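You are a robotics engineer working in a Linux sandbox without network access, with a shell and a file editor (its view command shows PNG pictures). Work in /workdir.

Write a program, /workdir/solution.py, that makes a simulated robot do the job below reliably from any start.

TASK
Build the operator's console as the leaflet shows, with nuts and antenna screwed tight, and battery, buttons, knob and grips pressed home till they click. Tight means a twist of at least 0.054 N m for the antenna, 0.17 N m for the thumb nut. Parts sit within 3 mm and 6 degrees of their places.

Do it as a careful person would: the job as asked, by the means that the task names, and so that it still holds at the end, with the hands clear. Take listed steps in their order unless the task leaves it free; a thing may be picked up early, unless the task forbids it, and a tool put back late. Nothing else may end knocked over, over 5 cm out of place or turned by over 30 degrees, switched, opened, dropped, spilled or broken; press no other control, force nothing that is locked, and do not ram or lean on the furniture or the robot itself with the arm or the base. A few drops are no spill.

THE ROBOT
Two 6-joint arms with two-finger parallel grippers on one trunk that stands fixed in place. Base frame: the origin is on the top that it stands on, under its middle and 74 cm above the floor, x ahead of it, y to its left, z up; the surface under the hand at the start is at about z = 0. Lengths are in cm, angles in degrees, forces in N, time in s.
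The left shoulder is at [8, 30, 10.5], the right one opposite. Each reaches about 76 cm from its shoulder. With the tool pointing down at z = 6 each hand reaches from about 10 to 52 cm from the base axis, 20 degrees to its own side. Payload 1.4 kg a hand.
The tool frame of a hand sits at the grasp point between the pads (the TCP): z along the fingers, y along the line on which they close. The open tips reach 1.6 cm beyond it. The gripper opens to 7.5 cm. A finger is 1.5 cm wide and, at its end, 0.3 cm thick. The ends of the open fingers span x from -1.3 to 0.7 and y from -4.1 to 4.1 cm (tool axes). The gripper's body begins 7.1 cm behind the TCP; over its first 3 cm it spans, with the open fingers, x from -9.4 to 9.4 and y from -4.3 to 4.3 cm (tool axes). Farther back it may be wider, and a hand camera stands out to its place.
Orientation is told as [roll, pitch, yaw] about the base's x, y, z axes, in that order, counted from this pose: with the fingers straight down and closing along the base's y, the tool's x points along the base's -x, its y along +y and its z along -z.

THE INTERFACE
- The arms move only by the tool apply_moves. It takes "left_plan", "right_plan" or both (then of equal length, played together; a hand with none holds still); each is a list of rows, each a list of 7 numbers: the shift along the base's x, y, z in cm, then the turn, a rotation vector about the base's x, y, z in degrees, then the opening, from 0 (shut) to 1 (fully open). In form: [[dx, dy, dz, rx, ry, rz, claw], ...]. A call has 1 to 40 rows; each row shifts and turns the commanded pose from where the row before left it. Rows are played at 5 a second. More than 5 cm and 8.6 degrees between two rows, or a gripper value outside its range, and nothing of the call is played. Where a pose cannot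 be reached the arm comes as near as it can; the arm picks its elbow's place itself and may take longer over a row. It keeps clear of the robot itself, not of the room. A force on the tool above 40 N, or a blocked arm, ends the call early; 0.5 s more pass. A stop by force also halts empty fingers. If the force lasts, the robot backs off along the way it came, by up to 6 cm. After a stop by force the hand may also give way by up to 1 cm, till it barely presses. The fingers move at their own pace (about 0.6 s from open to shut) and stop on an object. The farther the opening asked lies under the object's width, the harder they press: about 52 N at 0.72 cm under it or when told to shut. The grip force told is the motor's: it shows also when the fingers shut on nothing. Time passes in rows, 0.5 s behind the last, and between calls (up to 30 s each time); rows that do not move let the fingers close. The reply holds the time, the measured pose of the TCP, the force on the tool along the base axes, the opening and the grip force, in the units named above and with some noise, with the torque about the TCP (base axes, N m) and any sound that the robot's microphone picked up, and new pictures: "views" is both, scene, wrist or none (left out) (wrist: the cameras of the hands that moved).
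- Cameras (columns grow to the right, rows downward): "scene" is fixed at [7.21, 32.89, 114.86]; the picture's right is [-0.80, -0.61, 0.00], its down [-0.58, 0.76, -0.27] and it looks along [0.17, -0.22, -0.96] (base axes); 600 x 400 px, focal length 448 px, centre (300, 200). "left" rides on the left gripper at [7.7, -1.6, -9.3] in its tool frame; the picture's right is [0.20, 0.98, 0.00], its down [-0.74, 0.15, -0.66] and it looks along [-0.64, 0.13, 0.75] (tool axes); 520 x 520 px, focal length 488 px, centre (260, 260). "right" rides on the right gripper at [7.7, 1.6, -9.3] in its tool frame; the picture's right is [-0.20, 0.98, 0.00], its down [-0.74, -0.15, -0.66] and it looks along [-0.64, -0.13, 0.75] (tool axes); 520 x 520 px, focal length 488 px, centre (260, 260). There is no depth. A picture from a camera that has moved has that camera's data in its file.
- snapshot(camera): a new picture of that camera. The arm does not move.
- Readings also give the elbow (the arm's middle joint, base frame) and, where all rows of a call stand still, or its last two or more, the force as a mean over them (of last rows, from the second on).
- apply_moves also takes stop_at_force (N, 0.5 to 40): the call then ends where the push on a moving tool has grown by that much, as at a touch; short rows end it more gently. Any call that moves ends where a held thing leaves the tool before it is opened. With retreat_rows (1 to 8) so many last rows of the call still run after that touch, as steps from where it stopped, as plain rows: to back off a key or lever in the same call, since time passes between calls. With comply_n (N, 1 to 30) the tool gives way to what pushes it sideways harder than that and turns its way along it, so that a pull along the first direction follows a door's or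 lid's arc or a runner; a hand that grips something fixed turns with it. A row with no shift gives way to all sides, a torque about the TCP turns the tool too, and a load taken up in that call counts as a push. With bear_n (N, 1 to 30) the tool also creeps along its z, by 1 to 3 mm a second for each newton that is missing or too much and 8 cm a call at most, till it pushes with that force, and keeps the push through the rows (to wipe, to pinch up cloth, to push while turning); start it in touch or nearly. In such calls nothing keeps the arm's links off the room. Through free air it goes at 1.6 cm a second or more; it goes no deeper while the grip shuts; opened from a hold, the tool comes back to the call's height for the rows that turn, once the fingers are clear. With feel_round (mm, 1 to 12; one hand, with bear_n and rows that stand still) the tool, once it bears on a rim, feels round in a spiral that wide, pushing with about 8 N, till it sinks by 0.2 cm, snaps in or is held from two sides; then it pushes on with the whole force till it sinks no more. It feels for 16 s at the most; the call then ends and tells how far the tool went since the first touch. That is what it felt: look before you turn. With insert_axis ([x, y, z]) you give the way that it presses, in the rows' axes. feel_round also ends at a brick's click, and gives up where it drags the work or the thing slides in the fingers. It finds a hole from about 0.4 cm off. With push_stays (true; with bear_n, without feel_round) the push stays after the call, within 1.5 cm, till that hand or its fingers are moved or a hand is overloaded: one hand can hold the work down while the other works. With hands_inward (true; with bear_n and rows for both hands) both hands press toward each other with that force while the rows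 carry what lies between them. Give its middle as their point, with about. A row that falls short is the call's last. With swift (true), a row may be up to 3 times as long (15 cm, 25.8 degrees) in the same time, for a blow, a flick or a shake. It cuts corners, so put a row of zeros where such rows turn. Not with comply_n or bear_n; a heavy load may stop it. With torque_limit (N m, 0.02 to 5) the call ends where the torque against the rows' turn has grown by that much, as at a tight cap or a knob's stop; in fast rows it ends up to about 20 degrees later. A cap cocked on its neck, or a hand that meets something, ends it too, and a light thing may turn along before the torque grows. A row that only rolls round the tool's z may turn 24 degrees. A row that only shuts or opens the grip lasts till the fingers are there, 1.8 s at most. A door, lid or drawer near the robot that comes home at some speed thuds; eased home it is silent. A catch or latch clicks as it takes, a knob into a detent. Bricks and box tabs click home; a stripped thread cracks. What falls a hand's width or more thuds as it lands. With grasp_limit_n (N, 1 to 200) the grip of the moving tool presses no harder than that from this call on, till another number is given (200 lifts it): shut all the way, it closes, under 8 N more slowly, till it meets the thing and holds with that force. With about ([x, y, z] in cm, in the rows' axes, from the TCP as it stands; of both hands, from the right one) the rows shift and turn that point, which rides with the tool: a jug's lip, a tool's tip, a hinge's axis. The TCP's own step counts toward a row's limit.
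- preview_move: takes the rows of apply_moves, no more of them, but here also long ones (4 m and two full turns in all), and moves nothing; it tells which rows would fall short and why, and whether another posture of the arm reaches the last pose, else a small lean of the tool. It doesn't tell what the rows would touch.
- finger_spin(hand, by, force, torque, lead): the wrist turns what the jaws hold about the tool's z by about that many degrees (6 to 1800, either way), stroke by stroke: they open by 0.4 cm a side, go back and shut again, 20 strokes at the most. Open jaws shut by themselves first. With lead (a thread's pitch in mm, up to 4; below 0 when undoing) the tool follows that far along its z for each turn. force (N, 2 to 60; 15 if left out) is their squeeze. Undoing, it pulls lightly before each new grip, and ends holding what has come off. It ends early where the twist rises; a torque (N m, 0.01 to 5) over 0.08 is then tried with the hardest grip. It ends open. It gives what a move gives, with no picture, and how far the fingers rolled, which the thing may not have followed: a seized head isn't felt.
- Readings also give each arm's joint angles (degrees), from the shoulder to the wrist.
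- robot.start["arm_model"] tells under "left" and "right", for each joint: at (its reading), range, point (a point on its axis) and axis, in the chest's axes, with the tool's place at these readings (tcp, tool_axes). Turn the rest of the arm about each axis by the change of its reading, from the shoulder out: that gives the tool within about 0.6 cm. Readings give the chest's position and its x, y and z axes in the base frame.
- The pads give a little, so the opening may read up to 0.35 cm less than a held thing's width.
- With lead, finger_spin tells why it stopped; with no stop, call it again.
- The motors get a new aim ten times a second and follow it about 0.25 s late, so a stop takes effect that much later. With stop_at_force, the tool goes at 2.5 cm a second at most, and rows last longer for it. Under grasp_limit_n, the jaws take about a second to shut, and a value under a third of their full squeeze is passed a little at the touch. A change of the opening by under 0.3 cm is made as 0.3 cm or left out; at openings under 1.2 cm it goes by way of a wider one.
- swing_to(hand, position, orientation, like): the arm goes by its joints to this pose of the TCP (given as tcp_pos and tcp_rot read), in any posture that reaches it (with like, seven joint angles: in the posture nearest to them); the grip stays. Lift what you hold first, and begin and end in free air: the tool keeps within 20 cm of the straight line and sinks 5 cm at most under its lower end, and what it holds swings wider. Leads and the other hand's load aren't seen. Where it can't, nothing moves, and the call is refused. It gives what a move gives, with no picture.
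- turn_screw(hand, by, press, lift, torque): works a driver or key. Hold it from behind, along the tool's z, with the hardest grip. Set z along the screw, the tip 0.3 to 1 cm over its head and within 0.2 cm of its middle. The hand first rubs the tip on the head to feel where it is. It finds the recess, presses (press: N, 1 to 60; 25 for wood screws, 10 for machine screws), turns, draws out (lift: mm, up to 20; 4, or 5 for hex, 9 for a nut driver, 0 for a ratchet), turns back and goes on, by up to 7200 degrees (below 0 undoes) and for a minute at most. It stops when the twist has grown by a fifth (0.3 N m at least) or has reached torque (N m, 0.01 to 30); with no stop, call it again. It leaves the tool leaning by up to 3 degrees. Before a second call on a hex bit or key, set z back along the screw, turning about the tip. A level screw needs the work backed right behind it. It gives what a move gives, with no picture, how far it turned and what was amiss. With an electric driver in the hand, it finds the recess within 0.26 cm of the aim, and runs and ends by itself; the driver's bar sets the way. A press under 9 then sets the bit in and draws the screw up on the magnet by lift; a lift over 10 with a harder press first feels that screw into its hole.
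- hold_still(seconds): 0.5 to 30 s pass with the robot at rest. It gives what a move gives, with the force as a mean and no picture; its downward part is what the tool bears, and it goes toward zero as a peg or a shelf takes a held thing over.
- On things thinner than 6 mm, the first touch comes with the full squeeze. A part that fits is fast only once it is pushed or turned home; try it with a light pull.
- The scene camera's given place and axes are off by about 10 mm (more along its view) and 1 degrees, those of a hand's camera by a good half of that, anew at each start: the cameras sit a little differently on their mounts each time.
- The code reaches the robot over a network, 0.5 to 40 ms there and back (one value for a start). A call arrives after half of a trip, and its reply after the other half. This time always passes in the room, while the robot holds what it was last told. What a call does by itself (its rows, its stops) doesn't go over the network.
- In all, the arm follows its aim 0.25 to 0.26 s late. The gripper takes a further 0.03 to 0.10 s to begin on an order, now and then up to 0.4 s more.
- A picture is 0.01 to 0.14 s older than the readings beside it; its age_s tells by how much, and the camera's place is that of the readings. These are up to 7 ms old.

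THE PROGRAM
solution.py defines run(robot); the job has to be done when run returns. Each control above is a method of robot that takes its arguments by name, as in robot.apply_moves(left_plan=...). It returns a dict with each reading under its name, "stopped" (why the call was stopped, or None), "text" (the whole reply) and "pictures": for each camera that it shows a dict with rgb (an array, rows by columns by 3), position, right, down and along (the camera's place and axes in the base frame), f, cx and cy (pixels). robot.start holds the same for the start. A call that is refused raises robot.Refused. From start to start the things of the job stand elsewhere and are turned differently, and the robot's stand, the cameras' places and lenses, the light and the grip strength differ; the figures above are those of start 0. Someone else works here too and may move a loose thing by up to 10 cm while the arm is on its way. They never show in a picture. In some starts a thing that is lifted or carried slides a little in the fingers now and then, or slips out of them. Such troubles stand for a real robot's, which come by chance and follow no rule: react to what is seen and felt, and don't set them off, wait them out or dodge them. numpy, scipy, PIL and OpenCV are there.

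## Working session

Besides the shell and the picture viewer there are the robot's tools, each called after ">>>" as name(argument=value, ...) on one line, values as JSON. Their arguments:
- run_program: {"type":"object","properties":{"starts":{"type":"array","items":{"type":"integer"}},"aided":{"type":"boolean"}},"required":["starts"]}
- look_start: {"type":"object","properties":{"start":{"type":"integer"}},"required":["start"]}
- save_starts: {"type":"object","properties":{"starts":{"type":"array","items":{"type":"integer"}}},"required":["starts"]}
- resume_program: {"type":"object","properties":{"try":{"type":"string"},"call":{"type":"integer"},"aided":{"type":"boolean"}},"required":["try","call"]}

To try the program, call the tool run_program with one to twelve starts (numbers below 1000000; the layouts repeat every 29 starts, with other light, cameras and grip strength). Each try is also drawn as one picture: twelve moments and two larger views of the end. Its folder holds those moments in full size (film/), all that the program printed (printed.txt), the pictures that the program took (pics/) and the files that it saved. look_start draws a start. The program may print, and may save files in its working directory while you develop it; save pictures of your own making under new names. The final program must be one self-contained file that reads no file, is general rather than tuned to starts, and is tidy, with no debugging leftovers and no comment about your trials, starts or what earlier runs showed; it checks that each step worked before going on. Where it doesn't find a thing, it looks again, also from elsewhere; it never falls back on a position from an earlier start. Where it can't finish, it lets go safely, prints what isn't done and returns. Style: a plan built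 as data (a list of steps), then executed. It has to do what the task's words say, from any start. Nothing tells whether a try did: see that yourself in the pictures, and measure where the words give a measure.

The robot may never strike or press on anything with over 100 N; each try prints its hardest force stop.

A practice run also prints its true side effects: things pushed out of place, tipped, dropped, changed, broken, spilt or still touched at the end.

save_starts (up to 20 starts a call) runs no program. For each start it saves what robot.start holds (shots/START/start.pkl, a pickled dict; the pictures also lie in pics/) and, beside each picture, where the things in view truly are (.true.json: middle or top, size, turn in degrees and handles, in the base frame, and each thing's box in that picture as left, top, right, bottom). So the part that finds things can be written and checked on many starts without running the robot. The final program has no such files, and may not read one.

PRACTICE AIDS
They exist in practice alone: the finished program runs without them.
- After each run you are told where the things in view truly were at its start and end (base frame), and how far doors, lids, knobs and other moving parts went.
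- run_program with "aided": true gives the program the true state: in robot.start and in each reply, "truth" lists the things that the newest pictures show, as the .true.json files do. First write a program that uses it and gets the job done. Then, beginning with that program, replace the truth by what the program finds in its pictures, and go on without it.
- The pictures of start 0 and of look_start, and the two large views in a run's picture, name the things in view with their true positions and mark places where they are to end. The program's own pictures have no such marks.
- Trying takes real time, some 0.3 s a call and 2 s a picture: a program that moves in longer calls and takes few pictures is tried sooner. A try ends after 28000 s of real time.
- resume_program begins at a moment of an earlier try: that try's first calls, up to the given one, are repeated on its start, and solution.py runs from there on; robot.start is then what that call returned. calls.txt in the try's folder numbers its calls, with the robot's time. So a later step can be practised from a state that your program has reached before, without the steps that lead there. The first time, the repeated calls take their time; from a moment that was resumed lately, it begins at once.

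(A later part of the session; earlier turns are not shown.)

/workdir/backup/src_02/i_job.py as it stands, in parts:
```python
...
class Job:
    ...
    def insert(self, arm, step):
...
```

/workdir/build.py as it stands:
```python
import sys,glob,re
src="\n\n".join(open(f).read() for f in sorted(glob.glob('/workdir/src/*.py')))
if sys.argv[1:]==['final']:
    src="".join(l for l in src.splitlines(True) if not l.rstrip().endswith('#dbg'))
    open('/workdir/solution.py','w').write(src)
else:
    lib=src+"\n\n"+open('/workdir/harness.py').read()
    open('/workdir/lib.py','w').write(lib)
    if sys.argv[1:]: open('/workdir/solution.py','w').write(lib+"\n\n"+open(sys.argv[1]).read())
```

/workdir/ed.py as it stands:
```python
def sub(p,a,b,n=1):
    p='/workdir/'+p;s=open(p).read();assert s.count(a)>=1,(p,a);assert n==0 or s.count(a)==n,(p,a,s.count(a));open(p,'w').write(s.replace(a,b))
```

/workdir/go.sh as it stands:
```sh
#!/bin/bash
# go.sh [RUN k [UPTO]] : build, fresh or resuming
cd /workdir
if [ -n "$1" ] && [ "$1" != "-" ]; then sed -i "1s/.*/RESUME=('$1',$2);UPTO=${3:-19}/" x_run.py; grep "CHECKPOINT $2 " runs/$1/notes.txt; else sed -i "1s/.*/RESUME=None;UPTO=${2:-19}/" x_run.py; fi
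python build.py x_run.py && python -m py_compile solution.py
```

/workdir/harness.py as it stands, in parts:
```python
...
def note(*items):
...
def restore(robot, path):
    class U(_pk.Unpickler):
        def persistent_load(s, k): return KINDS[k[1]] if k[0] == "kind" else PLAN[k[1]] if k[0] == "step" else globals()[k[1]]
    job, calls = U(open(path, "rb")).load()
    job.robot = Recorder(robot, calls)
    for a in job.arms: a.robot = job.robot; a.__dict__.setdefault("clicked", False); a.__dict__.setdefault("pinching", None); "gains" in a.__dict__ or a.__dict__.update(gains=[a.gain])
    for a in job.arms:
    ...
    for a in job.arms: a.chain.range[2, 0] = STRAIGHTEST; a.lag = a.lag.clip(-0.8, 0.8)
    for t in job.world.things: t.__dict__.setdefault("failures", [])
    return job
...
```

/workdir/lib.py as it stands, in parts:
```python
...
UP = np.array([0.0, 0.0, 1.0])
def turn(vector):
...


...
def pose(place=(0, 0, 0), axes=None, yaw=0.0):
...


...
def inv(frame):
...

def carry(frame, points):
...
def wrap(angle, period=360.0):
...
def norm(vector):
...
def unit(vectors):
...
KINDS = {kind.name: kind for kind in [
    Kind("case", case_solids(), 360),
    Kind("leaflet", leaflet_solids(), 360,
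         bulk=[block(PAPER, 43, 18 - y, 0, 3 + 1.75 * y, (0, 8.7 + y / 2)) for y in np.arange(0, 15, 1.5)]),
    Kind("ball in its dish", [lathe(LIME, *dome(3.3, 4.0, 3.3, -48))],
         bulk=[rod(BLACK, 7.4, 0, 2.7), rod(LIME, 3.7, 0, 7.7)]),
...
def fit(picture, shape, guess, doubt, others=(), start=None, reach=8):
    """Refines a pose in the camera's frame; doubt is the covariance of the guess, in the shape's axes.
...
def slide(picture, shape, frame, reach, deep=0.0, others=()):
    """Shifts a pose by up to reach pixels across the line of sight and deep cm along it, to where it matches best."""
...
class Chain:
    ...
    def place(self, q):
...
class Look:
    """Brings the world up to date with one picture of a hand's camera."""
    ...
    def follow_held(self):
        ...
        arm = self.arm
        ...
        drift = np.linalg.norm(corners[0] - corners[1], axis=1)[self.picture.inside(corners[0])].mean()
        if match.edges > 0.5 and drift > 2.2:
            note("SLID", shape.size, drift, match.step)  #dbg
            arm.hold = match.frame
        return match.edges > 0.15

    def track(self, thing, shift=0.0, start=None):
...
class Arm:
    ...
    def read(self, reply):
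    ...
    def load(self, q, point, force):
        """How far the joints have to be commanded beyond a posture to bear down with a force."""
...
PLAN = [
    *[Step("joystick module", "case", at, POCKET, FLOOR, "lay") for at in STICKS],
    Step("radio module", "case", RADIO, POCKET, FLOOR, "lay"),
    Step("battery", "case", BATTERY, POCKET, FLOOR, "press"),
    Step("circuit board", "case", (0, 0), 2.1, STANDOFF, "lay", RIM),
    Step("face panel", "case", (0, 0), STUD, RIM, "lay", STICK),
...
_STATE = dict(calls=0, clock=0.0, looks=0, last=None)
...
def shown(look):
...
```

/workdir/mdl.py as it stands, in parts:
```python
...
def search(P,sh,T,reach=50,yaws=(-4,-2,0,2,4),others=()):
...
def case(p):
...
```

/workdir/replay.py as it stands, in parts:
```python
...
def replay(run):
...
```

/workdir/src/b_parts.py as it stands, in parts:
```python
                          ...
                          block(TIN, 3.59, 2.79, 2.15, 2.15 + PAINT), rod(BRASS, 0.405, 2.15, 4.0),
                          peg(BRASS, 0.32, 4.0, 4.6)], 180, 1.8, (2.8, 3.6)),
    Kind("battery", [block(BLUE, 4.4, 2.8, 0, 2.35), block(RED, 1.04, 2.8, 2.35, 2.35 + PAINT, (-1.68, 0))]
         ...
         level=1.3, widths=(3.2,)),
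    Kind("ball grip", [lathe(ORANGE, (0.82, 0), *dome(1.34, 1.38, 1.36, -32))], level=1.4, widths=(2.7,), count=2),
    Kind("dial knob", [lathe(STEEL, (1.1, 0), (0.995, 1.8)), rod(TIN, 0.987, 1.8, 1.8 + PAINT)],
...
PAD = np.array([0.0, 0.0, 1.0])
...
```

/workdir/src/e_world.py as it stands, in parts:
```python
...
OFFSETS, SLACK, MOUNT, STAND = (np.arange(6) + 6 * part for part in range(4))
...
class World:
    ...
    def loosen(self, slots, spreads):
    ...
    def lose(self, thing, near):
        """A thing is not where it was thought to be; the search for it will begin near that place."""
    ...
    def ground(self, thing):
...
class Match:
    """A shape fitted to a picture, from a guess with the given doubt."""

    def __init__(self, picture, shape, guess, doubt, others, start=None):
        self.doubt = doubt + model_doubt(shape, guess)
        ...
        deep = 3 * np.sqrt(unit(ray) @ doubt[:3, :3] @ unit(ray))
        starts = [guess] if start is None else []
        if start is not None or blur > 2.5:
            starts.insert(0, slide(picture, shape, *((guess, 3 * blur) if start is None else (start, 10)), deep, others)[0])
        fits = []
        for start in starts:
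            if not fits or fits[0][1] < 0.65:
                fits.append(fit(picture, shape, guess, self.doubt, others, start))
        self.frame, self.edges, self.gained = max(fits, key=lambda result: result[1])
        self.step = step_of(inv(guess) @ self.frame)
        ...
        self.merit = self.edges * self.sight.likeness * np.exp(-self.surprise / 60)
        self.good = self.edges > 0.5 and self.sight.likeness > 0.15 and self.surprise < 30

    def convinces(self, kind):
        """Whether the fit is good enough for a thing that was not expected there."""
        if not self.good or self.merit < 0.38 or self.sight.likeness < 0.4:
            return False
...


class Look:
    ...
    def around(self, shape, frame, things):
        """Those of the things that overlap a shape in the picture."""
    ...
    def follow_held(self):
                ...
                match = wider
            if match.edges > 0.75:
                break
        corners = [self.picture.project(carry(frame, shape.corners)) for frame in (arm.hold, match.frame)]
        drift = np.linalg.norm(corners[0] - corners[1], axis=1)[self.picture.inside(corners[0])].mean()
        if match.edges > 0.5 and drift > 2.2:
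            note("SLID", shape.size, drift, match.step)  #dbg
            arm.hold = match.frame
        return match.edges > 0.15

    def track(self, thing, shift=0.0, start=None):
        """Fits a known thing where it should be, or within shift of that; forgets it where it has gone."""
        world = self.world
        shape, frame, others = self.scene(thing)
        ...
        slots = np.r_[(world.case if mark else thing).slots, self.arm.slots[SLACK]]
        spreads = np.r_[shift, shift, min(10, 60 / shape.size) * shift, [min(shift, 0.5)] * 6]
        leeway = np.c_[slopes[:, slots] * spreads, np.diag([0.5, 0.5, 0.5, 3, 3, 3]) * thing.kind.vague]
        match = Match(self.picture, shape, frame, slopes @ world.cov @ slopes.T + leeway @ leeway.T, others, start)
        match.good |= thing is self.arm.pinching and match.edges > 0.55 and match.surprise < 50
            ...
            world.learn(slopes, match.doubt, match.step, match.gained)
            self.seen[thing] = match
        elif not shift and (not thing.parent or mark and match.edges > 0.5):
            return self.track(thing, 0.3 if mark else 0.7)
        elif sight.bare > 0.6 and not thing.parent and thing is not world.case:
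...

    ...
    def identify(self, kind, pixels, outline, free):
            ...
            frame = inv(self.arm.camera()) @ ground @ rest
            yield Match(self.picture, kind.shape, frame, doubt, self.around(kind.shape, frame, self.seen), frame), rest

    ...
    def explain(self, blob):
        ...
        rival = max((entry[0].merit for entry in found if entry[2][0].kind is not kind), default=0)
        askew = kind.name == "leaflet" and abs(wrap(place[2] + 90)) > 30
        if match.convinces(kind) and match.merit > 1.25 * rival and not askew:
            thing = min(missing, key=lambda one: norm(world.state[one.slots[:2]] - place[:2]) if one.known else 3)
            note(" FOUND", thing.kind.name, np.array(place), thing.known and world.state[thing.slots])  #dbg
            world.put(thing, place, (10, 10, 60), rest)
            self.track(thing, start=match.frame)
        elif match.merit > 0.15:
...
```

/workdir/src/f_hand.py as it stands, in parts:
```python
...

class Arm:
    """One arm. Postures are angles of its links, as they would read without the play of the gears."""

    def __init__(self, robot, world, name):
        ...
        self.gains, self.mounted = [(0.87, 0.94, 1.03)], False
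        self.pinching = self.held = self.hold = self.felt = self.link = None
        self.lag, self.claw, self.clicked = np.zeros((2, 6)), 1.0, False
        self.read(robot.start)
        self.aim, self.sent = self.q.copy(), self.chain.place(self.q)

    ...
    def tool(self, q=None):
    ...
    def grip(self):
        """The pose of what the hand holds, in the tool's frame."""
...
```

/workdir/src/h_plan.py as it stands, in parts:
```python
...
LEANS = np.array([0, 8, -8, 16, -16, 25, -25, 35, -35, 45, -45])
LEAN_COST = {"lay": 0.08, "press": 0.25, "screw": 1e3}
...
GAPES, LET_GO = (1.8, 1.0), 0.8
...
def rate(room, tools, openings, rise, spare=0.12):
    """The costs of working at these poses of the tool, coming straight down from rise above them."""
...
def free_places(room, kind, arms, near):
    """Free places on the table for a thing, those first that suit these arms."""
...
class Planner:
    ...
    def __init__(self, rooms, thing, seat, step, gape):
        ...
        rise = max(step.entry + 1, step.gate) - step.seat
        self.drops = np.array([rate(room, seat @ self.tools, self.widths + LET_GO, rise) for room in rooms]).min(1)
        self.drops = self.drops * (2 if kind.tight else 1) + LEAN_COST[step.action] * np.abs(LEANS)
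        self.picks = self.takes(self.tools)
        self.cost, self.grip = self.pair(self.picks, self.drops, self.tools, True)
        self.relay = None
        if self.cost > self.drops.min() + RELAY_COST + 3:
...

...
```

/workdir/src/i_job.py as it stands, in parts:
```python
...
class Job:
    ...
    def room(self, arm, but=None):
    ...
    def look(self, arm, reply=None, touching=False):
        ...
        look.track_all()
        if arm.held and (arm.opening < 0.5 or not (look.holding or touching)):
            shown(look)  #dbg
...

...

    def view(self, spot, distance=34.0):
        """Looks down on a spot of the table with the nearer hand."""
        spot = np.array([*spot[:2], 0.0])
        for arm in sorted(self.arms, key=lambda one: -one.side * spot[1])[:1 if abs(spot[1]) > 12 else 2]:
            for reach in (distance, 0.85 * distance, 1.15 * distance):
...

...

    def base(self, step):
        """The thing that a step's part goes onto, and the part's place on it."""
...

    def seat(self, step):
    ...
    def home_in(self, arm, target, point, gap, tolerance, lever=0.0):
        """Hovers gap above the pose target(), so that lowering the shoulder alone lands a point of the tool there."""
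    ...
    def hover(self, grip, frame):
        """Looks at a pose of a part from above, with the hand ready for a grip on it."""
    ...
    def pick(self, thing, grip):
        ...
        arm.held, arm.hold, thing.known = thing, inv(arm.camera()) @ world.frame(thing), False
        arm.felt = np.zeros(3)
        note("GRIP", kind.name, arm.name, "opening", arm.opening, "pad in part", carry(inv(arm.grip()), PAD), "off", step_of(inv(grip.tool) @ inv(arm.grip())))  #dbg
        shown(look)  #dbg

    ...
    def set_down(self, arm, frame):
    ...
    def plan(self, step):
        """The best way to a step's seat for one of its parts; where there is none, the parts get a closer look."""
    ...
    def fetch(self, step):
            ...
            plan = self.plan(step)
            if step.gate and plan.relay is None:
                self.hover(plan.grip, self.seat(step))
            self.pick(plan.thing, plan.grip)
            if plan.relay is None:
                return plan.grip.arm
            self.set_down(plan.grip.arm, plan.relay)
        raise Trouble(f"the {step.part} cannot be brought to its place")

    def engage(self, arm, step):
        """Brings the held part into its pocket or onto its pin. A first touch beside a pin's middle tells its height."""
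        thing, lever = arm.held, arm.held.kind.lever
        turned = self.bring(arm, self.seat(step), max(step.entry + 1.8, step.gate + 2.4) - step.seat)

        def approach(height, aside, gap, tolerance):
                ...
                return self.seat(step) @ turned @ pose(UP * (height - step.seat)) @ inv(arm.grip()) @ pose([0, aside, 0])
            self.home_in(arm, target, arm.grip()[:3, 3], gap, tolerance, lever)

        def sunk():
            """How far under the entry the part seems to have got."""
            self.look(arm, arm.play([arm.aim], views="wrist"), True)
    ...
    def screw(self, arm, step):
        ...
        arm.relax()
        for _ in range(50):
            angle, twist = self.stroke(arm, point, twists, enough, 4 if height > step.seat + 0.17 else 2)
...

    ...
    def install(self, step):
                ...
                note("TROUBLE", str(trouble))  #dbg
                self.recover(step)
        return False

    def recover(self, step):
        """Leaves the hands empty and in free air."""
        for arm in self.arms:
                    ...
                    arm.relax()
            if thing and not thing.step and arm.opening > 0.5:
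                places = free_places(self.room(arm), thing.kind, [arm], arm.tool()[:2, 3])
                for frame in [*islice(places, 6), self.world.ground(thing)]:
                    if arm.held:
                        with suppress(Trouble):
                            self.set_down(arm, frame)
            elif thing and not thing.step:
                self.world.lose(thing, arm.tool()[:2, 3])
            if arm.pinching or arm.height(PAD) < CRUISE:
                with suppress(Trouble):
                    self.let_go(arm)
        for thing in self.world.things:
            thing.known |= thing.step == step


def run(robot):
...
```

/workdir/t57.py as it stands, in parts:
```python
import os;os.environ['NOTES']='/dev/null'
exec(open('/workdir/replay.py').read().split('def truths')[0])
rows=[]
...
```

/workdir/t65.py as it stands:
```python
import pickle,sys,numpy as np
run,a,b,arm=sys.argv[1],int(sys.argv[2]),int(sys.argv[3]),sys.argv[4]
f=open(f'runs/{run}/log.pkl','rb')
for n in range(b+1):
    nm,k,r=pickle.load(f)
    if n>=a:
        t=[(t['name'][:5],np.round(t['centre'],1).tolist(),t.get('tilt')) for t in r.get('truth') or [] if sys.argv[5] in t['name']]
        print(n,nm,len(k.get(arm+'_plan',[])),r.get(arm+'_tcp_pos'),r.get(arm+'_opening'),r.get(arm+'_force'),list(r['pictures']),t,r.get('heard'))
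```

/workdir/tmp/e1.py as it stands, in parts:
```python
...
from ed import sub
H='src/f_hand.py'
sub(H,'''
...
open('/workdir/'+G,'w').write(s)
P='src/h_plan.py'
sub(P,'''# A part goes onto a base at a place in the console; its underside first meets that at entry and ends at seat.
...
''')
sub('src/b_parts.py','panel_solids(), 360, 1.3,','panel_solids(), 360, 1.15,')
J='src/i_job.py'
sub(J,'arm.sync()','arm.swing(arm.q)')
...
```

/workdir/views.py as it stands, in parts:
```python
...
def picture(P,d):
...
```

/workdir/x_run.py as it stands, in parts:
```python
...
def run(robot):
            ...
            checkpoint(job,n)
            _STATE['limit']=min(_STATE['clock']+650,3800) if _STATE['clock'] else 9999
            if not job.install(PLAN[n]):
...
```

View /workdir/tmp/s.png

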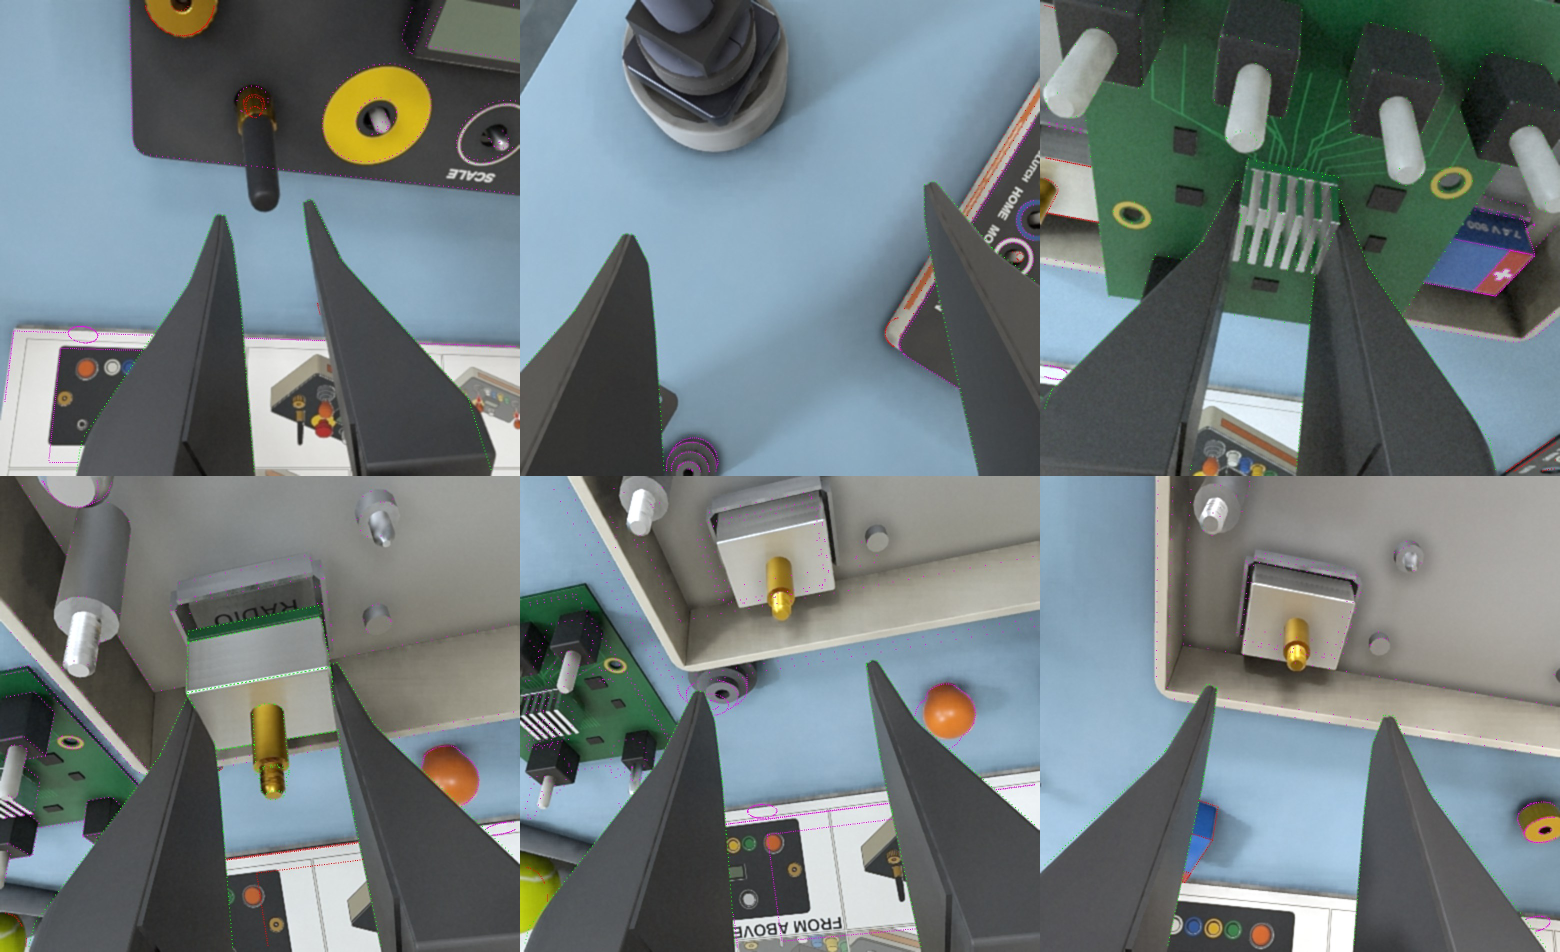

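```bash
cd /workdir; grep "^\[11[4-9] \|^\[12[0-3] " runs/036_start19/notes.txt | grep -v "late\|TRUTH" | cut -c1-190 | head -60
```

```text
[114 216s]   held 1 edges 0.77 like 0.64 surprise 0.16 [ 0.    0.01  0.01 -0.22 -0.02 -0.06]
[114 216s]   track case 0.00 edges 0.69 like 0.70 surprise 1.57 share 0.20 bare 0.00 [ 0.04 -0.06 -0.03] True
[114 216s]   track circuit board 0.00 edges 0.74 like 0.43 surprise 0.89 share 0.35 bare 0.00 [ 0.01  0.   -0.01] True
[114 216s]   track joystick module 0.00 edges 0.70 like 0.67 surprise 1.46 share 0.10 bare 0.26 [-0.01 -0.03  0.04] True
[114 216s]   track leaflet 0.00 edges 0.67 like 0.24 surprise 4.33 share 0.04 bare 0.00 [ 0.15  0.47 -0.64] True
[114 216s]  blob 1087 [ 63.88 -44.83] [('dust boot', '0.36 0.56 0.78'), ('dial knob', '0.24 0.55 0.48'), ('face panel', '0.21 0.97 0.02')]
[114 216s]  blob 832 [ 49.59 -10.63] [('ball grip', '0.46 0.66 0.36')]
[114 216s]  blob 380 [ 58.51 -21.27] [('dial knob', '0.40 0.63 1.00'), ('dust boot', '0.09 0.31 0.95'), ('white button', '0.00 0.00 0.04')]
[114 216s]  FOUND dial knob [ 54.93 -21.7    0.35] [55.1  -7.99  3.41]
[114 216s]   track dial knob 0.00 edges 0.59 like 0.65 surprise 0.45 share 1.00 bare 0.62 [-0.07  0.25  0.03] True
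[114 216s]  blob 145 [ 58.45 -18.84] []
[114 216s] LOOK right [ 36.06 -19.12   3.62] seen ['case', 'circuit board', 'joystick module', 'leaflet', 'dial knob']
[114 216s] SUNK radio module 0 below entry 0.79 [ 0.02 -0.03  0.01  1.14  0.31 -0.08]
[115 217s] PUSH lay [ -0.01   0.    -0.02  -0.5    1.83 179.91] [0.1, -0.2, 5.7]
[118 222s]   track case 0.00 edges 0.68 like 0.70 surprise 0.30 share 0.18 bare 0.00 [-0.01  0.03  0.01] True
[118 222s]   track circuit board 0.00 edges 0.80 like 0.54 surprise 0.20 share 0.62 bare 0.01 [-0.01  0.01 -0.01] True
[118 222s]   track ball grip 0.00 edges 0.65 like 0.76 surprise 1.27 share 1.00 bare 0.00 [-0.07  0.05  0.09] True
[118 222s]   track dust boot 0.00 edges 0.91 like 0.76 surprise 0.33 share 0.59 bare 0.01 [ 0.   -0.03 -0.02] True
[118 222s]   track dial knob 0.00 edges 0.46 like 0.52 surprise 1.15 share 1.00 bare 0.87 [-0.06  0.   -0.02] False
[118 222s]   track dial knob 0.70 edges 0.69 like 0.67 surprise 8.30 share 1.00 bare 0.87 [ 1.24 -2.09  0.33] True
[118 222s]   track leaflet 0.00 edges 0.69 like 0.38 surprise 0.53 share 0.09 bare 0.00 [ 0.05  0.34 -0.04] True
[118 222s]  blob 3747 [ 63.85 -44.52] [('dust boot', '0.25 0.46 0.89'), ('ball in its dish', '0.13 0.49 0.54'), ('white button', '0.09 0.43 1.00')]
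[118 222s]  blob 1429 [ 40.77 -26.74] [('green button', '0.14 0.24 0.99')]
[118 222s]  blob 931 [ 57.97 -18.21] [('white button', '0.45 0.53 0.92'), ('dust boot', '0.07 0.31 0.99'), ('battery', '0.01 0.18 1.00')]
[118 222s]  blob 808 [ 48.4  -10.18] [('ball grip', '0.54 0.77 1.00')]
[118 222s]  FOUND ball grip [ 47.44 -11.33  25.15] [32.63  8.34 28.68]
[118 222s]   track ball grip 0.00 edges 0.75 like 0.73 surprise 2.03 share 0.92 bare 0.00 [-0.4   0.06  0.31] True
[118 222s]  blob 3742 [ 63.66 -44.42] [('ball in its dish', '0.52 0.82 0.32'), ('dust boot', '0.26 0.40 1.00'), ('white button', '0.09 0.41 1.00')]
[118 222s]  blob 1664 [ 40.33 -26.94] [('green button', '0.04 0.27 0.83')]
[118 222s]  blob 1210 [ 57.83 -18.25] [('white button', '0.38 0.45 1.00'), ('dust boot', '0.07 0.32 0.99'), ('battery', '0.00 0.34 0.89')]
[118 222s]  blob 626 [57.36 -5.37] [('white button', '0.44 0.57 0.86'), ('battery', '0.01 0.55 0.51'), ('battery', '0.01 0.56 0.51')]
[118 222s]  blob 150 [ 58.07 -25.51] [('white button', '0.18 0.29 0.87')]
[118 222s] LOOK right [ 35.77 -18.72   9.62] seen ['case', 'circuit board', 'ball grip', 'dust boot', 'dial knob', 'leaflet', 'ball grip']
[118 222s] GAUGE radio module edges 0.90 like 0.78 surprise 6.51 share 0.85 [ 0.47  0.24 -0.38  0.48  0.5   0.67]
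[118 222s] DONE radio module
[118 222s] CHECKPOINT 3 call 118
[118 222s] PLAN battery 14.63 right [47.9  -3.99] lean [16. -0.] None 1.80
[119 226s]   track battery 0.00 edges 0.82 like 0.89 surprise 7.14 share 0.88 bare 0.03 [-0.21 -0.12 -0.09] True
[119 226s]   track leaflet 0.00 edges 0.68 like 0.66 surprise 0.81 share 0.15 bare 0.06 [ 0.23 -0.29  0.  ] True
[119 226s]  blob 3447 [ 49.94 -12.02] [('ball grip', '0.80 0.99 0.42')]
[119 226s]  blob 673 [ 58.34 -10.68] [('white button', '0.39 0.50 0.74'), ('dial knob', '0.19 0.38 0.99')]
[119 226s]  blob 494 [50.71 10.69] [('dust boot', '0.29 0.59 0.17'), ('antenna', '0.04 0.22 0.44')]
[119 226s] LOOK right [47.98 -4.99  9.58] seen ['battery', 'leaflet']
[119 226s]   home 12.70 over 6.77 tilt 8.02
[121 230s]   track battery 0.00 edges 0.77 like 0.73 surprise 2.26 share 1.00 bare 0.02 [-0.09 -0.05 -0.08] True
[121 230s]   track leaflet 0.00 edges 0.82 like 0.63 surprise 0.17 share 0.09 bare 0.10 [-0.   -0.05 -0.09] True
[121 230s]  blob 811 [58.4  -8.77] [('dial knob', '0.37 0.62 1.00'), ('white button', '0.32 0.47 0.82')]
[121 230s]  blob 215 [58.22 -0.46] []
[121 230s] LOOK right [47.71 -3.9   3.34] seen ['battery', 'leaflet']
[121 230s]   home 2.02 over 0.54 tilt 0.17
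[121 230s]    trim [ 0.36 -1.99  0.  ]
[122 231s]    trim [ 1.16 -0.6   0.03]
[123 233s]    trim [0.7  0.15 0.05]
```

```bash
cd /workdir; cat > t67.py <<'E'
import re,glob,numpy as np,pickle
real=[];other=[]
for f in sorted(glob.glob('runs/03[056]_*/notes.txt')):
    cams={}
    try:
        g=open(f.replace('notes.txt','looks.pkl'),'rb')
        while True:
            d=pickle.load(g);cams[d['call']]=d['camera']
    except Exception: pass
    for l in open(f):
        if ' blob ' in l: last=l
        m=re.search(r'\[(\d+) .*FOUND (.*?) \[(.*?)\] (.*)',l)
        if not m or int(m[1]) not in cams or m[2] in('leaflet','case','face panel','circuit board','ball in its dish'): continue
        p=np.array(m[3].split(),float);c=cams[int(m[1])][:3,3]
        sl=np.degrees(np.arctan2(np.hypot(*(p[:2]-c[:2])),c[2]));me=float(re.search(r"'([\d.]+) [\d. ]+'",last)[1])
        old=None if m[4].startswith('False') else np.array(m[4].strip('[] \n').split(),float)
        (real if old is None else other).append((m[2],me,sl,np.linalg.norm(np.r_[p[:2],0]-c),0 if old is None else np.hypot(*(old-p)[:2]),f[5:16],m[1]))
a=np.array([r[1:4] for r in real]);print(len(a),np.quantile(a,[.01,.05,.1,.25,.5,.75,.9,.99],axis=0).round(2).T)
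print('knob',np.sort([r[1] for r in real if r[0]=='dial knob']))
print([(r[0][:6],r[1],round(r[2])) for r in real if r[1]<0.48])
print([(r[0][:6],r[1],round(r[2]),round(r[4])) for r in other])
E
python t67.py
```

```text
482 [[ 0.39  0.46  0.49  0.57  0.65  0.71  0.76  0.87]
 [ 2.81  5.11  7.05 12.35 19.43 24.7  30.48 46.43]
 [22.39 26.18 29.01 33.99 34.9  36.39 37.54 40.7 ]]
knob [0.48 0.48 0.49 0.52 0.52 0.53 0.57 0.57 0.58 0.6  0.6  0.6  0.62 0.63
 0.63 0.64 0.64 0.64 0.65 0.66 0.67 0.68 0.69 0.7  0.71 0.72 0.72 0.72
 0.75 0.75 0.77 0.81 0.85]
[('green ', 0.46, 4), ('joysti', 0.41, 21), ('antenn', 0.46, 25), ('antenn', 0.41, 14), ('joysti', 0.47, 11), ('antenn', 0.38, 23), ('antenn', 0.47, 16), ('antenn', 0.39, 25), ('batter', 0.46, 22), ('green ', 0.39, 21), ('antenn', 0.38, 6), ('antenn', 0.45, 24), ('antenn', 0.41, 10), ('joysti', 0.44, 61), ('stop b', 0.44, 18), ('antenn', 0.43, 13), ('joysti', 0.46, 45), ('antenn', 0.4, 27), ('thumb ', 0.46, 12), ('joysti', 0.42, 21), ('antenn', 0.44, 20), ('ball g', 0.44, 42), ('joysti', 0.43, 27), ('antenn', 0.47, 12), ('antenn', 0.47, 21), ('joysti', 0.42, 19), ('antenn', 0.4, 25), ('joysti', 0.43, 19), ('radio ', 0.38, 17), ('antenn', 0.39, 20), ('antenn', 0.46, 6), ('batter', 0.46, 22), ('green ', 0.45, 22), ('antenn', 0.44, 23), ('antenn', 0.44, 23)]
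[('dial k', 0.57, 80, 76), ('green ', 0.39, 20, 1), ('dial k', 0.42, 15, 33), ('dial k', 0.69, 18, 33), ('dial k', 0.46, 60, 51), ('dial k', 0.5, 59, 4), ('dial k', 0.44, 57, 69), ('dial k', 0.41, 72, 28), ('dial k', 0.47, 65, 51), ('white ', 0.39, 65, 16), ('dial k', 0.44, 54, 49), ('dial k', 0.6, 61, 49), ('dial k', 0.45, 15, 33), ('dial k', 0.67, 19, 33), ('dial k', 0.48, 65, 45), ('dial k', 0.4, 39, 34), ('dial k', 0.7, 6, 34), ('dial k', 0.38, 66, 33), ('dial k', 0.5, 69, 10), ('dial k', 0.4, 70, 14), ('ball g', 0.54, 53, 25), ('ball g', 0.57, 55, 25), ('ball g', 0.68, 30, 3), ('thumb ', 0.49, 37, 0), ('thumb ', 0.46, 37, 0), ('thumb ', 0.42, 37, 0), ('dial k', 0.45, 63, 38), ('thumb ', 0.46, 14, 0), ('thumb ', 0.49, 12, 0), ('thumb ', 0.4, 17, 0), ('thumb ', 0.38, 17, 0), ('thumb ', 0.4, 17, 0), ('dial k', 0.43, 62, 21), ('dial k', 0.46, 57, 69)]
```

```bash
cd /workdir; python - <<'E'
import re,glob
for f in sorted(glob.glob('runs/0[23][0-9]_*/notes.txt')):
    if f<'runs/029': continue
    g=None
    for l in open(f):
        m=re.search(r'\[(\d+) (\d+)s\] GRIP (.*?) (left|right)',l)
        if m: g=m
        m=re.search(r'\[(\d+) (\d+)s\] SLID ([\d.]+) ([\d.]+) \[(.*)\]',l)
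        if m and g and float(m[5].split()[2])<-0.15: print(f[5:16],g[3][:8],'calls after',int(m[1])-int(g[1]),'s',int(m[2])-int(g[2]),m[5].split()[2],end=' | ')
E
echo; python t65.py 036_start25 1266 1300 right ball\ grip | awk '{print $1,$(NF-5),$(NF-4),$(NF-3),$(NF-2),$(NF-1)}' | uniq -f1 | head -12
```

```text
029_start1/ face pan calls after 1 s 4 -0.59 | 029_start10 face pan calls after 1 s 3 -0.63 | 029_start3/ joystick calls after 1 s 5 -0.69 | 029_start8/ joystick calls after 17 s 20 -0.75 | 029_start8/ face pan calls after 1 s 4 -0.53 | 030_start1/ battery calls after 1 s 5 -0.77 | 030_start17 circuit  calls after 1 s 3 -0.52 | 030_start3/ joystick calls after 1 s 4 -0.77 | 030_start3/ radio mo calls after 1 s 2 -0.23 | 030_start3/ circuit  calls after 1 s 3 -0.37 | 033_start6/ thumb nu calls after 332 s 459 -0.16 | 033_start6/ green bu calls after 71 s 98 -0.22 | 034_start6/ green bu calls after 127 s 170 -0.7 | 035_start15 circuit  calls after 20 s 28 -0.26 | 036_start25 joystick calls after 1 s 3 -0.72 | 036_start25 face pan calls after 7 s 12 -0.39 | 036_start26 joystick calls after 3 s 4 -0.39 | 
1266 ', [30.0, -24.3, 1.3], 79)]
1289 ', [30.2, -24.3, 1.3], 77)]
1292 ', [30.0, -23.9, 1.3], 79)]
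1300 ', [30.3, -23.9, 1.3], 79)]
```

```bash
cd /workdir; cat > e40.py <<'E'
from ed import sub
W='src/e_world.py'
sub(W,'''    """A shape fitted to a picture, from a guess with the given doubt."""

    def __init__(self, picture, shape, guess, doubt, others, start=None):''','''    """A shape fitted to a picture: from a guess with the given doubt, or from the likeliest of some starts."""

    def __init__(self, picture, shape, guess, doubt, others, starts=()):''')
sub(W,'''        starts = [guess] if start is None else []
        if start is not None or blur > 2.5:
            starts.insert(0, slide(picture, shape, *((guess, 3 * blur) if start is None else (start, 10)), deep, others)[0])
        fits = []
        for start in starts:
            if not fits or fits[0][1] < 0.65:
                fits.append(fit(picture, shape, guess, self.doubt, others, start))
''','''        slid, fits = [slide(picture, shape, start, 10, deep, others) for start in starts], []
        if not starts and blur > 2.5:
            count = round(np.sqrt(doubt[5, 5]) / 2.5) if shape.size > 15 else 0
            slid = [slide(picture, shape, guess @ pose(yaw=4 * turns), 3 * blur, deep, others)
                    for turns in range(-count, count + 1)]
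        for start, _ in sorted(slid, key=lambda result: -result[1])[:3] + [(guess, 0)] * (not starts):
            if all(result[1] < 0.65 for result in fits):
                fits.append(fit(picture, shape, guess, self.doubt, others, start))
''')
sub(W,'''        self.good = self.edges > 0.5 and self.sight.likeness > 0.15 and self.surprise < 30
''','''        near = norm(carry(self.frame, shape.middle) - carry(guess, shape.middle)) < 0.9
        self.good = self.edges > 0.5 and self.sight.likeness > 0.15 and self.surprise < 30 and (near or self.merit > 0.3)
''')
sub(W,'''        if not self.good or self.merit < 0.38 or self.sight.likeness < 0.4:''','''        if not self.good or self.merit < 0.38 or self.sight.likeness < 0.4:''')
sub(W,'''            if match.edges > 0.75:
                break
        corners =''','''            if match.edges > 0.75:
                break
        regripped = abs(arm.opening - arm.width) > 0.6
        if match.edges < 0.42 or regripped:
            swings = [arm.grip() @ arm.hold_of(pose(PAD, turn([0, lean, 0])) @ pose(-PAD)) for lean in range(-21, 22, 7)]
            starts = [arm.hold @ swing @ pose(-drop * UP) for swing in swings for drop in np.arange(0, 3.6, 0.5)]
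            doubt = about @ np.diag(np.square([0.7, 0.1, 0.7, 2, 10, 4])) @ about.T + np.diag(np.eye(6)[2] * 2)
            wider = Match(self.picture, shape, arm.hold, doubt, others, starts)
            note("  held wide edges", wider.edges, "like", wider.sight.likeness, "surprise", wider.surprise, wider.step)  #dbg
            if wider.edges > max(0.5, match.edges + 0.15) and wider.merit > 0.2:
                match = wider
        corners =''')
sub(W,'''swings = [arm.grip() @ arm.hold_of(pose(PAD, turn([0, lean, 0])) @ pose(-PAD)) for lean in range(-21, 22, 7)]''',
 '''pad = inv(arm.grip()) @ pose(PAD)
            swings = [pad @ pose(axes=turn([0, lean, 0])) @ inv(pad) for lean in range(-21, 22, 7)]''')
sub(W,'''            arm.hold = match.frame
        return match.edges > 0.15

    def track(self, thing, shift=0.0, start=None):''','''            arm.hold, arm.width, regripped = match.frame, arm.opening, False
        return match.edges > 0.15 and arm.opening > 0.25 and not regripped

    def track(self, thing, shift=0.0, starts=()):''')
sub(W,'''[min(shift, 0.5)] * 6]''','''[0 if self.seen else min(shift, 0.5)] * 6]''')
sub(W,'''leeway @ leeway.T, others, start)''','''leeway @ leeway.T, others, starts)''')
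sub(W,'''            self.seen[thing] = match
''','''            self.seen[thing] = match
            self.arm.oriented |= bool(mark) or thing is world.case
''')
sub(W,'''self.around(kind.shape, frame, self.seen), frame), rest''','''self.around(kind.shape, frame, self.seen), [frame]), rest''')
sub(W,'''        askew = kind.name == "leaflet" and abs(wrap(place[2] + 90)) > 30
        if match.convinces(kind) and match.merit > 1.25 * rival and not askew:
            thing = min(missing, key=lambda one: norm(world.state[one.slots[:2]] - place[:2]) if one.known else 3)
''','''        ways = {one: norm(world.state[one.slots[:2]] - place[:2]) if one.known else 3 for one in missing}
        thing = min(ways, key=ways.get)
        askew = kind.name == "leaflet" and abs(wrap(place[2] + 90)) > 30
        grazed = kind.shape.size < 10 and unit(match.frame[:3, 3]) @ self.picture.up > -0.65
        if match.convinces(kind) and match.merit > max(1.25 * rival, 0.55 * (ways[thing] > 13)) and not (askew or grazed):
''')
sub(W,'''self.track(thing, start=match.frame)''','''self.track(thing, starts=[match.frame])''')
H='src/f_hand.py'
sub(H,'''        self.pinching = self.held = self.hold = self.felt = self.link = None
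        self.lag, self.claw, self.clicked = np.zeros((2, 6)), 1.0, False
''','''        self.pinching = self.held = self.hold = self.width = self.felt = self.link = None
        self.lag, self.claw, self.clicked, self.oriented = np.zeros((2, 6)), 1.0, False, False
''')
J='src/i_job.py'
sub(J,'''        if arm.held and (arm.opening < 0.5 or not (look.holding or touching)):''','''        if arm.held and not look.holding and (arm.opening < 0.25 or not touching):''')
sub(J,'''        arm.felt = np.zeros(3)
''','''        arm.felt, arm.width = np.zeros(3), arm.opening
''')
sub(J,'''    def view(self, spot, distance=34.0):
        """Looks down on a spot of the table with the nearer hand."""
        spot = np.array([*spot[:2], 0.0])
        for arm in sorted(self.arms, key=lambda one: -one.side * spot[1])[:1 if abs(spot[1]) > 12 else 2]:''','''    def view(self, spot, distance=34.0, arms=()):
        """Looks down on a spot of the table, with the nearer hand if none is named."""
        spot = np.array([*spot[:2], 0.0])
        for arm in arms or sorted(self.arms, key=lambda one: -one.side * spot[1])[:1 if abs(spot[1]) > 12 else 2]:''')
sub(J,'''    def base(self, step):''','''    def orient(self, arm):
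        """Finds the console again for an arm that has missed it: either of the two may be off its place."""
        world, arm.oriented = self.world, False
        for distance, doubt in ((34, 0), (38, 0.3), (30, 0.6), (40, 1)):
            if not arm.oriented:
                world.loosen(np.r_[world.case.slots, arm.slots[OFFSETS]], doubt * np.r_[3, 3, 8, [1] * 6])
                self.view(world.frame(world.case)[:2, 3], distance, [arm])

    def base(self, step):''')
sub(J,'''            if step.gate and plan.relay is None:
                self.hover(plan.grip, self.seat(step))
            self.pick(plan.thing, plan.grip)
            if plan.relay is None:
                return plan.grip.arm
            self.set_down(plan.grip.arm, plan.relay)
''','''            arm = plan.grip.arm
            if step.gate and plan.relay is None:
                arm.oriented = False
                self.hover(plan.grip, self.seat(step))
                if not arm.oriented:
                    raise Astray(arm)
            self.pick(plan.thing, plan.grip)
            if plan.relay is None:
                return arm
            self.set_down(arm, plan.relay)
''')
sub(J,'''        thing, lever = arm.held, arm.held.kind.lever
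        turned =''','''        thing, lever, arm.oriented = arm.held, arm.held.kind.lever, bool(step.gate)
        turned =''')
sub(J,'''            self.home_in(arm, target, arm.grip()[:3, 3], gap, tolerance, lever)
''','''            self.home_in(arm, target, arm.grip()[:3, 3], gap, tolerance, lever)
            if not arm.oriented:
                raise Astray(arm)
''')
sub(J,'''        for _ in range(50):''','''        for _ in range(120):''')
sub(J,'''                self.recover(step)
        return False
''','''                self.recover(step)
                if isinstance(trouble, Astray):
                    self.orient(*trouble.args)
        return False
''')
sub(J,'''            if thing and not thing.step and arm.opening > 0.5:
                places = free_places(self.room(arm), thing.kind, [arm], arm.tool()[:2, 3])
                for frame in [*islice(places, 6), self.world.ground(thing)]:
                    if arm.held:
                        with suppress(Trouble):
                            self.set_down(arm, frame)
            elif thing and not thing.step:
                self.world.lose(thing, arm.tool()[:2, 3])
''','''            if thing and not thing.step:
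                places = free_places(self.room(arm), thing.kind, [arm], arm.tool()[:2, 3])
                for frame in [*islice(places, 6), self.world.ground(thing)]:
                    with suppress(Trouble):
                        if arm.held and arm.opening > 0.25 and self.look(arm):
                            self.set_down(arm, frame)
                if arm.held:
                    self.world.lose(thing, arm.tool()[:2, 3])
''')
sub(H,'''class Arm:''','''class Astray(Trouble):
    """The camera of this arm has not seen the console where it should be."""


class Arm:''')
P='src/h_plan.py'
sub(P,'''        self.drops = np.array([rate(room, seat @ self.tools, self.widths + LET_GO, rise) for room in rooms]).min(1)
        self.drops = self.drops * (2 if kind.tight else 1) + LEAN_COST[step.action] * np.abs(LEANS)
''','''        drops = np.array([rate(room, seat @ self.tools, self.widths + LET_GO, rise) for room in rooms])
        self.drops = drops.min(1) + LEAN_COST[step.action] * np.abs(LEANS)
        if kind.tight:
            self.drops += drops.min(1) + 90 / np.isfinite(drops).sum(1).clip(1) - 6
''')
B='src/b_parts.py'
sub(B,'''180, 1.8, (2.8, 3.6))''','''180, 1.68, (2.8, 3.6))''')
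sub(B,'''level=1.4, widths=(2.7,), count=2)''','''level=0.95, widths=(2.7,), count=2)''')
sub('harness.py','''    for t in job.world.things: t.__dict__''','''    for a in job.arms: a.__dict__.setdefault("oriented", True); a.__dict__.setdefault("width", a.opening)
    for t in job.world.things: t.__dict__''')
E
python e40.py && python build.py && cat replay.py | head -40
```

```text
# replay.py RUN [upto]: feeds a log's pictures through the world model (cwd scratch)
import sys,pickle,json,glob
exec(open('/workdir/lib.py').read())
def entries(run):
    f=open(f'/workdir/runs/{run}/log.pkl','rb')
    while True:
        try: name,k,r=pickle.load(f)
        except EOFError: return
        for p in r['pictures'].values(): p['rgb']=cv2.imdecode(p['png'],1)[:,:,::-1]
        yield name,k,r
def truths(s):
    out=[]
    for f in glob.glob(f'/workdir/shots/{s%29}/pics/*.true.json'):
        d=json.load(open(f));d=d if isinstance(d,list) else d.get('things',d)
        out+=[(t['name'],np.array(t.get('centre') or t.get('middle')),t.get('yaw',0)) for t in d]
    return out
class R: pass
def replay(run):
    _os.makedirs(run,exist_ok=True);_os.chdir(run)
    global _LOG;_LOG=None
    it=entries(run);r=R();r.start=next(it)[2];job=Job(r);_STATE['calls']=0
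    for a in job.arms: job.look(a,r.start)
    for n,(name,k,rep) in enumerate(it,1):
        _STATE['calls']=n
        for a in job.arms:
            if a.name+'_tcp_pos' in rep: a.read(rep)
        for a in job.arms:
            if a.name in rep['pictures']: job.look(a,rep)
    _os.chdir('..');return job
if __name__=='__main__' and sys.argv[0].endswith('replay.py'):
  for run in sys.argv[1:]:
    t0=_tm.process_time();job=replay(run);w=job.world;tr=truths(int(run.split('start')[1]));bad=[]
    for t in w.things:
        c=[norm(p[:2]-w.state[t.slots[:2]]) for n,p,y in tr if n==t.kind.name]
        if t.known and len(c) and min(c)>1.5 and (t.kind.count==1 or len({tuple(p.round()) for n,p,y in tr if n==t.kind.name})==2): bad.append((t.kind.name,round(min(c),1)))
    print(run,'missing',[t.kind.name for t in w.things if not t.known],'off',bad,'cpu',round(_tm.process_time()-t0),[a.mounted for a in job.arms])
```

```bash
cd /workdir; cat > e41.py <<'E'
from ed import sub
W='src/e_world.py'
sub(W,'''        regripped = abs(arm.opening - arm.width) > 0.6
        if match.edges < 0.42 or regripped:''','''        if match.edges < 0.42 or abs(arm.opening - arm.width) > 0.6:''')
sub(W,'''        if match.edges > 0.5 and drift > 2.2:
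            note("SLID", shape.size, drift, match.step)  #dbg
            arm.hold, arm.width, regripped = match.frame, arm.opening, False
        return match.edges > 0.15 and arm.opening > 0.25 and not regripped
''','''        if match.edges > 0.5:
            drift > 2.2 and note("SLID", shape.size, drift, match.step)  #dbg
            arm.hold, arm.width = match.frame if drift > 2.2 else arm.hold, arm.opening
        return match.edges > 0.15 and arm.opening > 0.25 and abs(arm.opening - arm.width) < 0.6
''')
E
python e41.py; python build.py; grep "held 1 edges 0.1\|held 1 edges 0.0" runs/036_start18/notes.txt | cut -c1-50 | head -4
(python rp.py backup/src_07 036_start1 84; python rp.py backup/src_07 036_start25 92 ) 2>&1 | tail -3
cat > t68.py <<'E'
import os;os.environ['NOTES']='/dev/stdout'
exec(open('/workdir/lib.py').read())
import sys
class U(_pk.Unpickler):
    def persistent_load(s, k): return KINDS[k[1]] if k[0] == "kind" else PLAN[k[1]] if k[0] == "step" else globals()[k[1]]
os.chdir('/workdir/scratch')
for a in sys.argv[1:]:
    job=U(open(f'/workdir/tmp/st_{a}.pkl','rb')).load()[0]
    arm=[x for x in job.arms if x.held][0];arm.width=arm.opening;arm.oriented=False
    if arm.name+'_tcp_pos' in job.data: arm.read(job.data)
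    _STATE['calls']=int(a.split('_')[-1]);t0=_tm.process_time()
    look=Look(job.world,arm,job.data['pictures'][arm.name]);print(a,look.holding,'cpu',_tm.process_time()-t0, 'pad in part',carry(inv(arm.grip()),PAD));shown(look)
E
python t68.py 036_start1_84 036_start25_92
```

```text
[84 0s]   held 1 edges 0.37 like 0.26 surprise 31.94 [-0.02  0.21 -0.33  2.83 -0.06  0.44]
[84 0s]   held 4 edges 0.40 like 0.29 surprise 3.89 [-0.    0.02 -0.59  0.43 -0.41  0.78]
[84 0s]   held wide edg036_start1_84 True cpu 0.685688316 pad in part [-0.01  0.02  4.33]
036_start25_92 True cpu 0.7176985339999999 pad in part [ 0.12 -0.03  3.44]
OK right [ 34.17 -20.29   6.01] seen []
[92 0s]   held 1 edges 0.26 like 0.43 surprise 11.59 [ 0.03 -0.01 -0.15  0.59 -1.91 -0.84]
[92 0s]   held 4 edges 0.89 like 0.65 surprise 37.69 [-0.01  0.03 -1.79  0.77 -0.7  -3.13]
[92 0s]   held wide edges 0.91 like 0.65 surprise 2.09 [-0.01  0.03 -1.8   0.75 -0.66 -3.21]
[92 0s] SLID 6.48 48.71 [-0.01  0.03 -1.8   0.75 -0.66 -3.21]
[92 0s] LOOK right [35.96 -5.53  6.  ] seen []
```

```bash
cd /workdir; grep "held 4 edges 0.[0-3]" runs/036_start18/notes.txt | cut -c1-50 | head -5; c=$(grep "held 4 edges 0.[0-2]" runs/036_start18/notes.txt | head -1 | sed 's/\[\([0-9]*\).*/\1/'); python rp.py backup/src_07 036_start18 $c; python t68.py 036_start18_$c | cat; cat > t69.py <<'E'
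import sys;sys.argv=['x']+sys.argv[1:]
exec(open('/workdir/replay.py').read())
import itertools
_e=entries
entries=lambda run:itertools.islice(_e(run),int(sys.argv[2]))
job=replay(sys.argv[1])
E
cd scratch; python ../t69.py 036_start26 22; grep "track case\|track joy\|FOUND case\|FOUND leaf\|LOOK" 036_start26/notes.txt | cut -c1-170 | tail -16
```

```text
[181 312s]   held 4 edges 0.18 like 0.64 surprise 
[188 322s]   held 4 edges 0.18 like 0.64 surprise 
[195 332s]   held 4 edges 0.18 like 0.66 surprise 
[202 342s]   held 4 edges 0.19 like 0.66 surprise 
[209 351s]   held 4 edges 0.19 like 0.68 surprise 
[181 0s]   held 1 edges 0.18 like 0.65 surprise 3.89 [ 0.07  0.02  0.01  0.24 -3.33  0.  ]
[181 0s]   held 4 edges 0.18 like 0.64 surprise 1.45 [ 0.13  0.02  0.15  0.14 -2.75  0.27]
[181 0s]   held wide edges 0.65 like 0.68 surprise 1.51 [ 0.27 -0.05  0.   -1.74 -8.96 -0.14]
[181 0s] SLID 29.21 17.43 [ 0.27 -0.05  0.   -1.74 -8.96 -0.14]
[181 0s] LOOK left [30.94 18.97  9.54] seen []
036_start18_181 True cpu 1.377167221 pad in part [-0.    0.01  1.29]
[8 0s] LOOK left [31.47 26.95 20.33] seen ['case', 'dust boot', 'thumb nut', 'joystick module', 'dial knob']
[9 0s]   track joystick module 0.00 edges 0.87 like 0.64 surprise 2.63 share 0.98 bare 0.06 [-0.02  0.05 -0.21] True
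[9 0s] LOOK left [22.78 30.81 15.4 ] seen ['joystick module', 'dust boot', 'dial knob', 'white button', 'battery', 'yellow button']
[10 0s] LOOK left [15.21 48.65 20.39] seen ['yellow button']
[11 0s] LOOK left [27.47 45.98 20.2 ] seen []
[12 0s] LOOK left [44.87 45.1  20.16] seen ['face panel']
[13 0s] LOOK left [41.84 50.61 18.7 ] seen ['face panel']
[14 0s] LOOK left [29.45 57.95 20.28] seen []
[16 0s]   track case 0.00 edges 0.93 like 0.63 surprise 4.40 share 0.42 bare 0.19 [-1.55  0.61  1.  ] True
[16 0s] LOOK right [ 30.63 -11.59  20.74] seen ['case', 'blue button', 'dust boot', 'ball grip']
[17 0s] LOOK right [  9.73 -12.61  19.62] seen ['ball grip', 'blue button', 'stop button', 'thumb nut']
[18 0s]   track case 0.00 edges 0.89 like 0.77 surprise 8.27 share 0.27 bare 0.00 [ 0.13  0.29 -0.11] True
[18 0s]   track joystick module 0.00 edges 0.70 like 0.45 surprise 1.52 share 0.52 bare 0.00 [-0.04  0.08 -0.12] True
[18 0s] LOOK right [ 41.36 -13.57  19.4 ] seen ['case', 'joystick module', 'leaflet', 'radio module', 'antenna']
[19 0s] LOOK right [ 44.7  -28.45  20.92] seen ['dust boot', 'antenna', 'ball in its dish']
[20 0s] LOOK right [ 30.44 -27.48  21.14] seen ['dust boot', 'ball grip', 'antenna', 'circuit board']
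```

```bash
cd /workdir; sed -i 's/+650,3800/+800,3600/' x_run.py; cp -r src backup/src_08; ./go.sh -; cd scratch; NOTES=/dev/null timeout 500 python ../t27.py 22 2>&1 | tail -25 | cut -c1-150
```

```text
22 29,-3 batt:r25>l0 face:l0 thum:r0>l0 thum:r-35(20)>r0 12s
```

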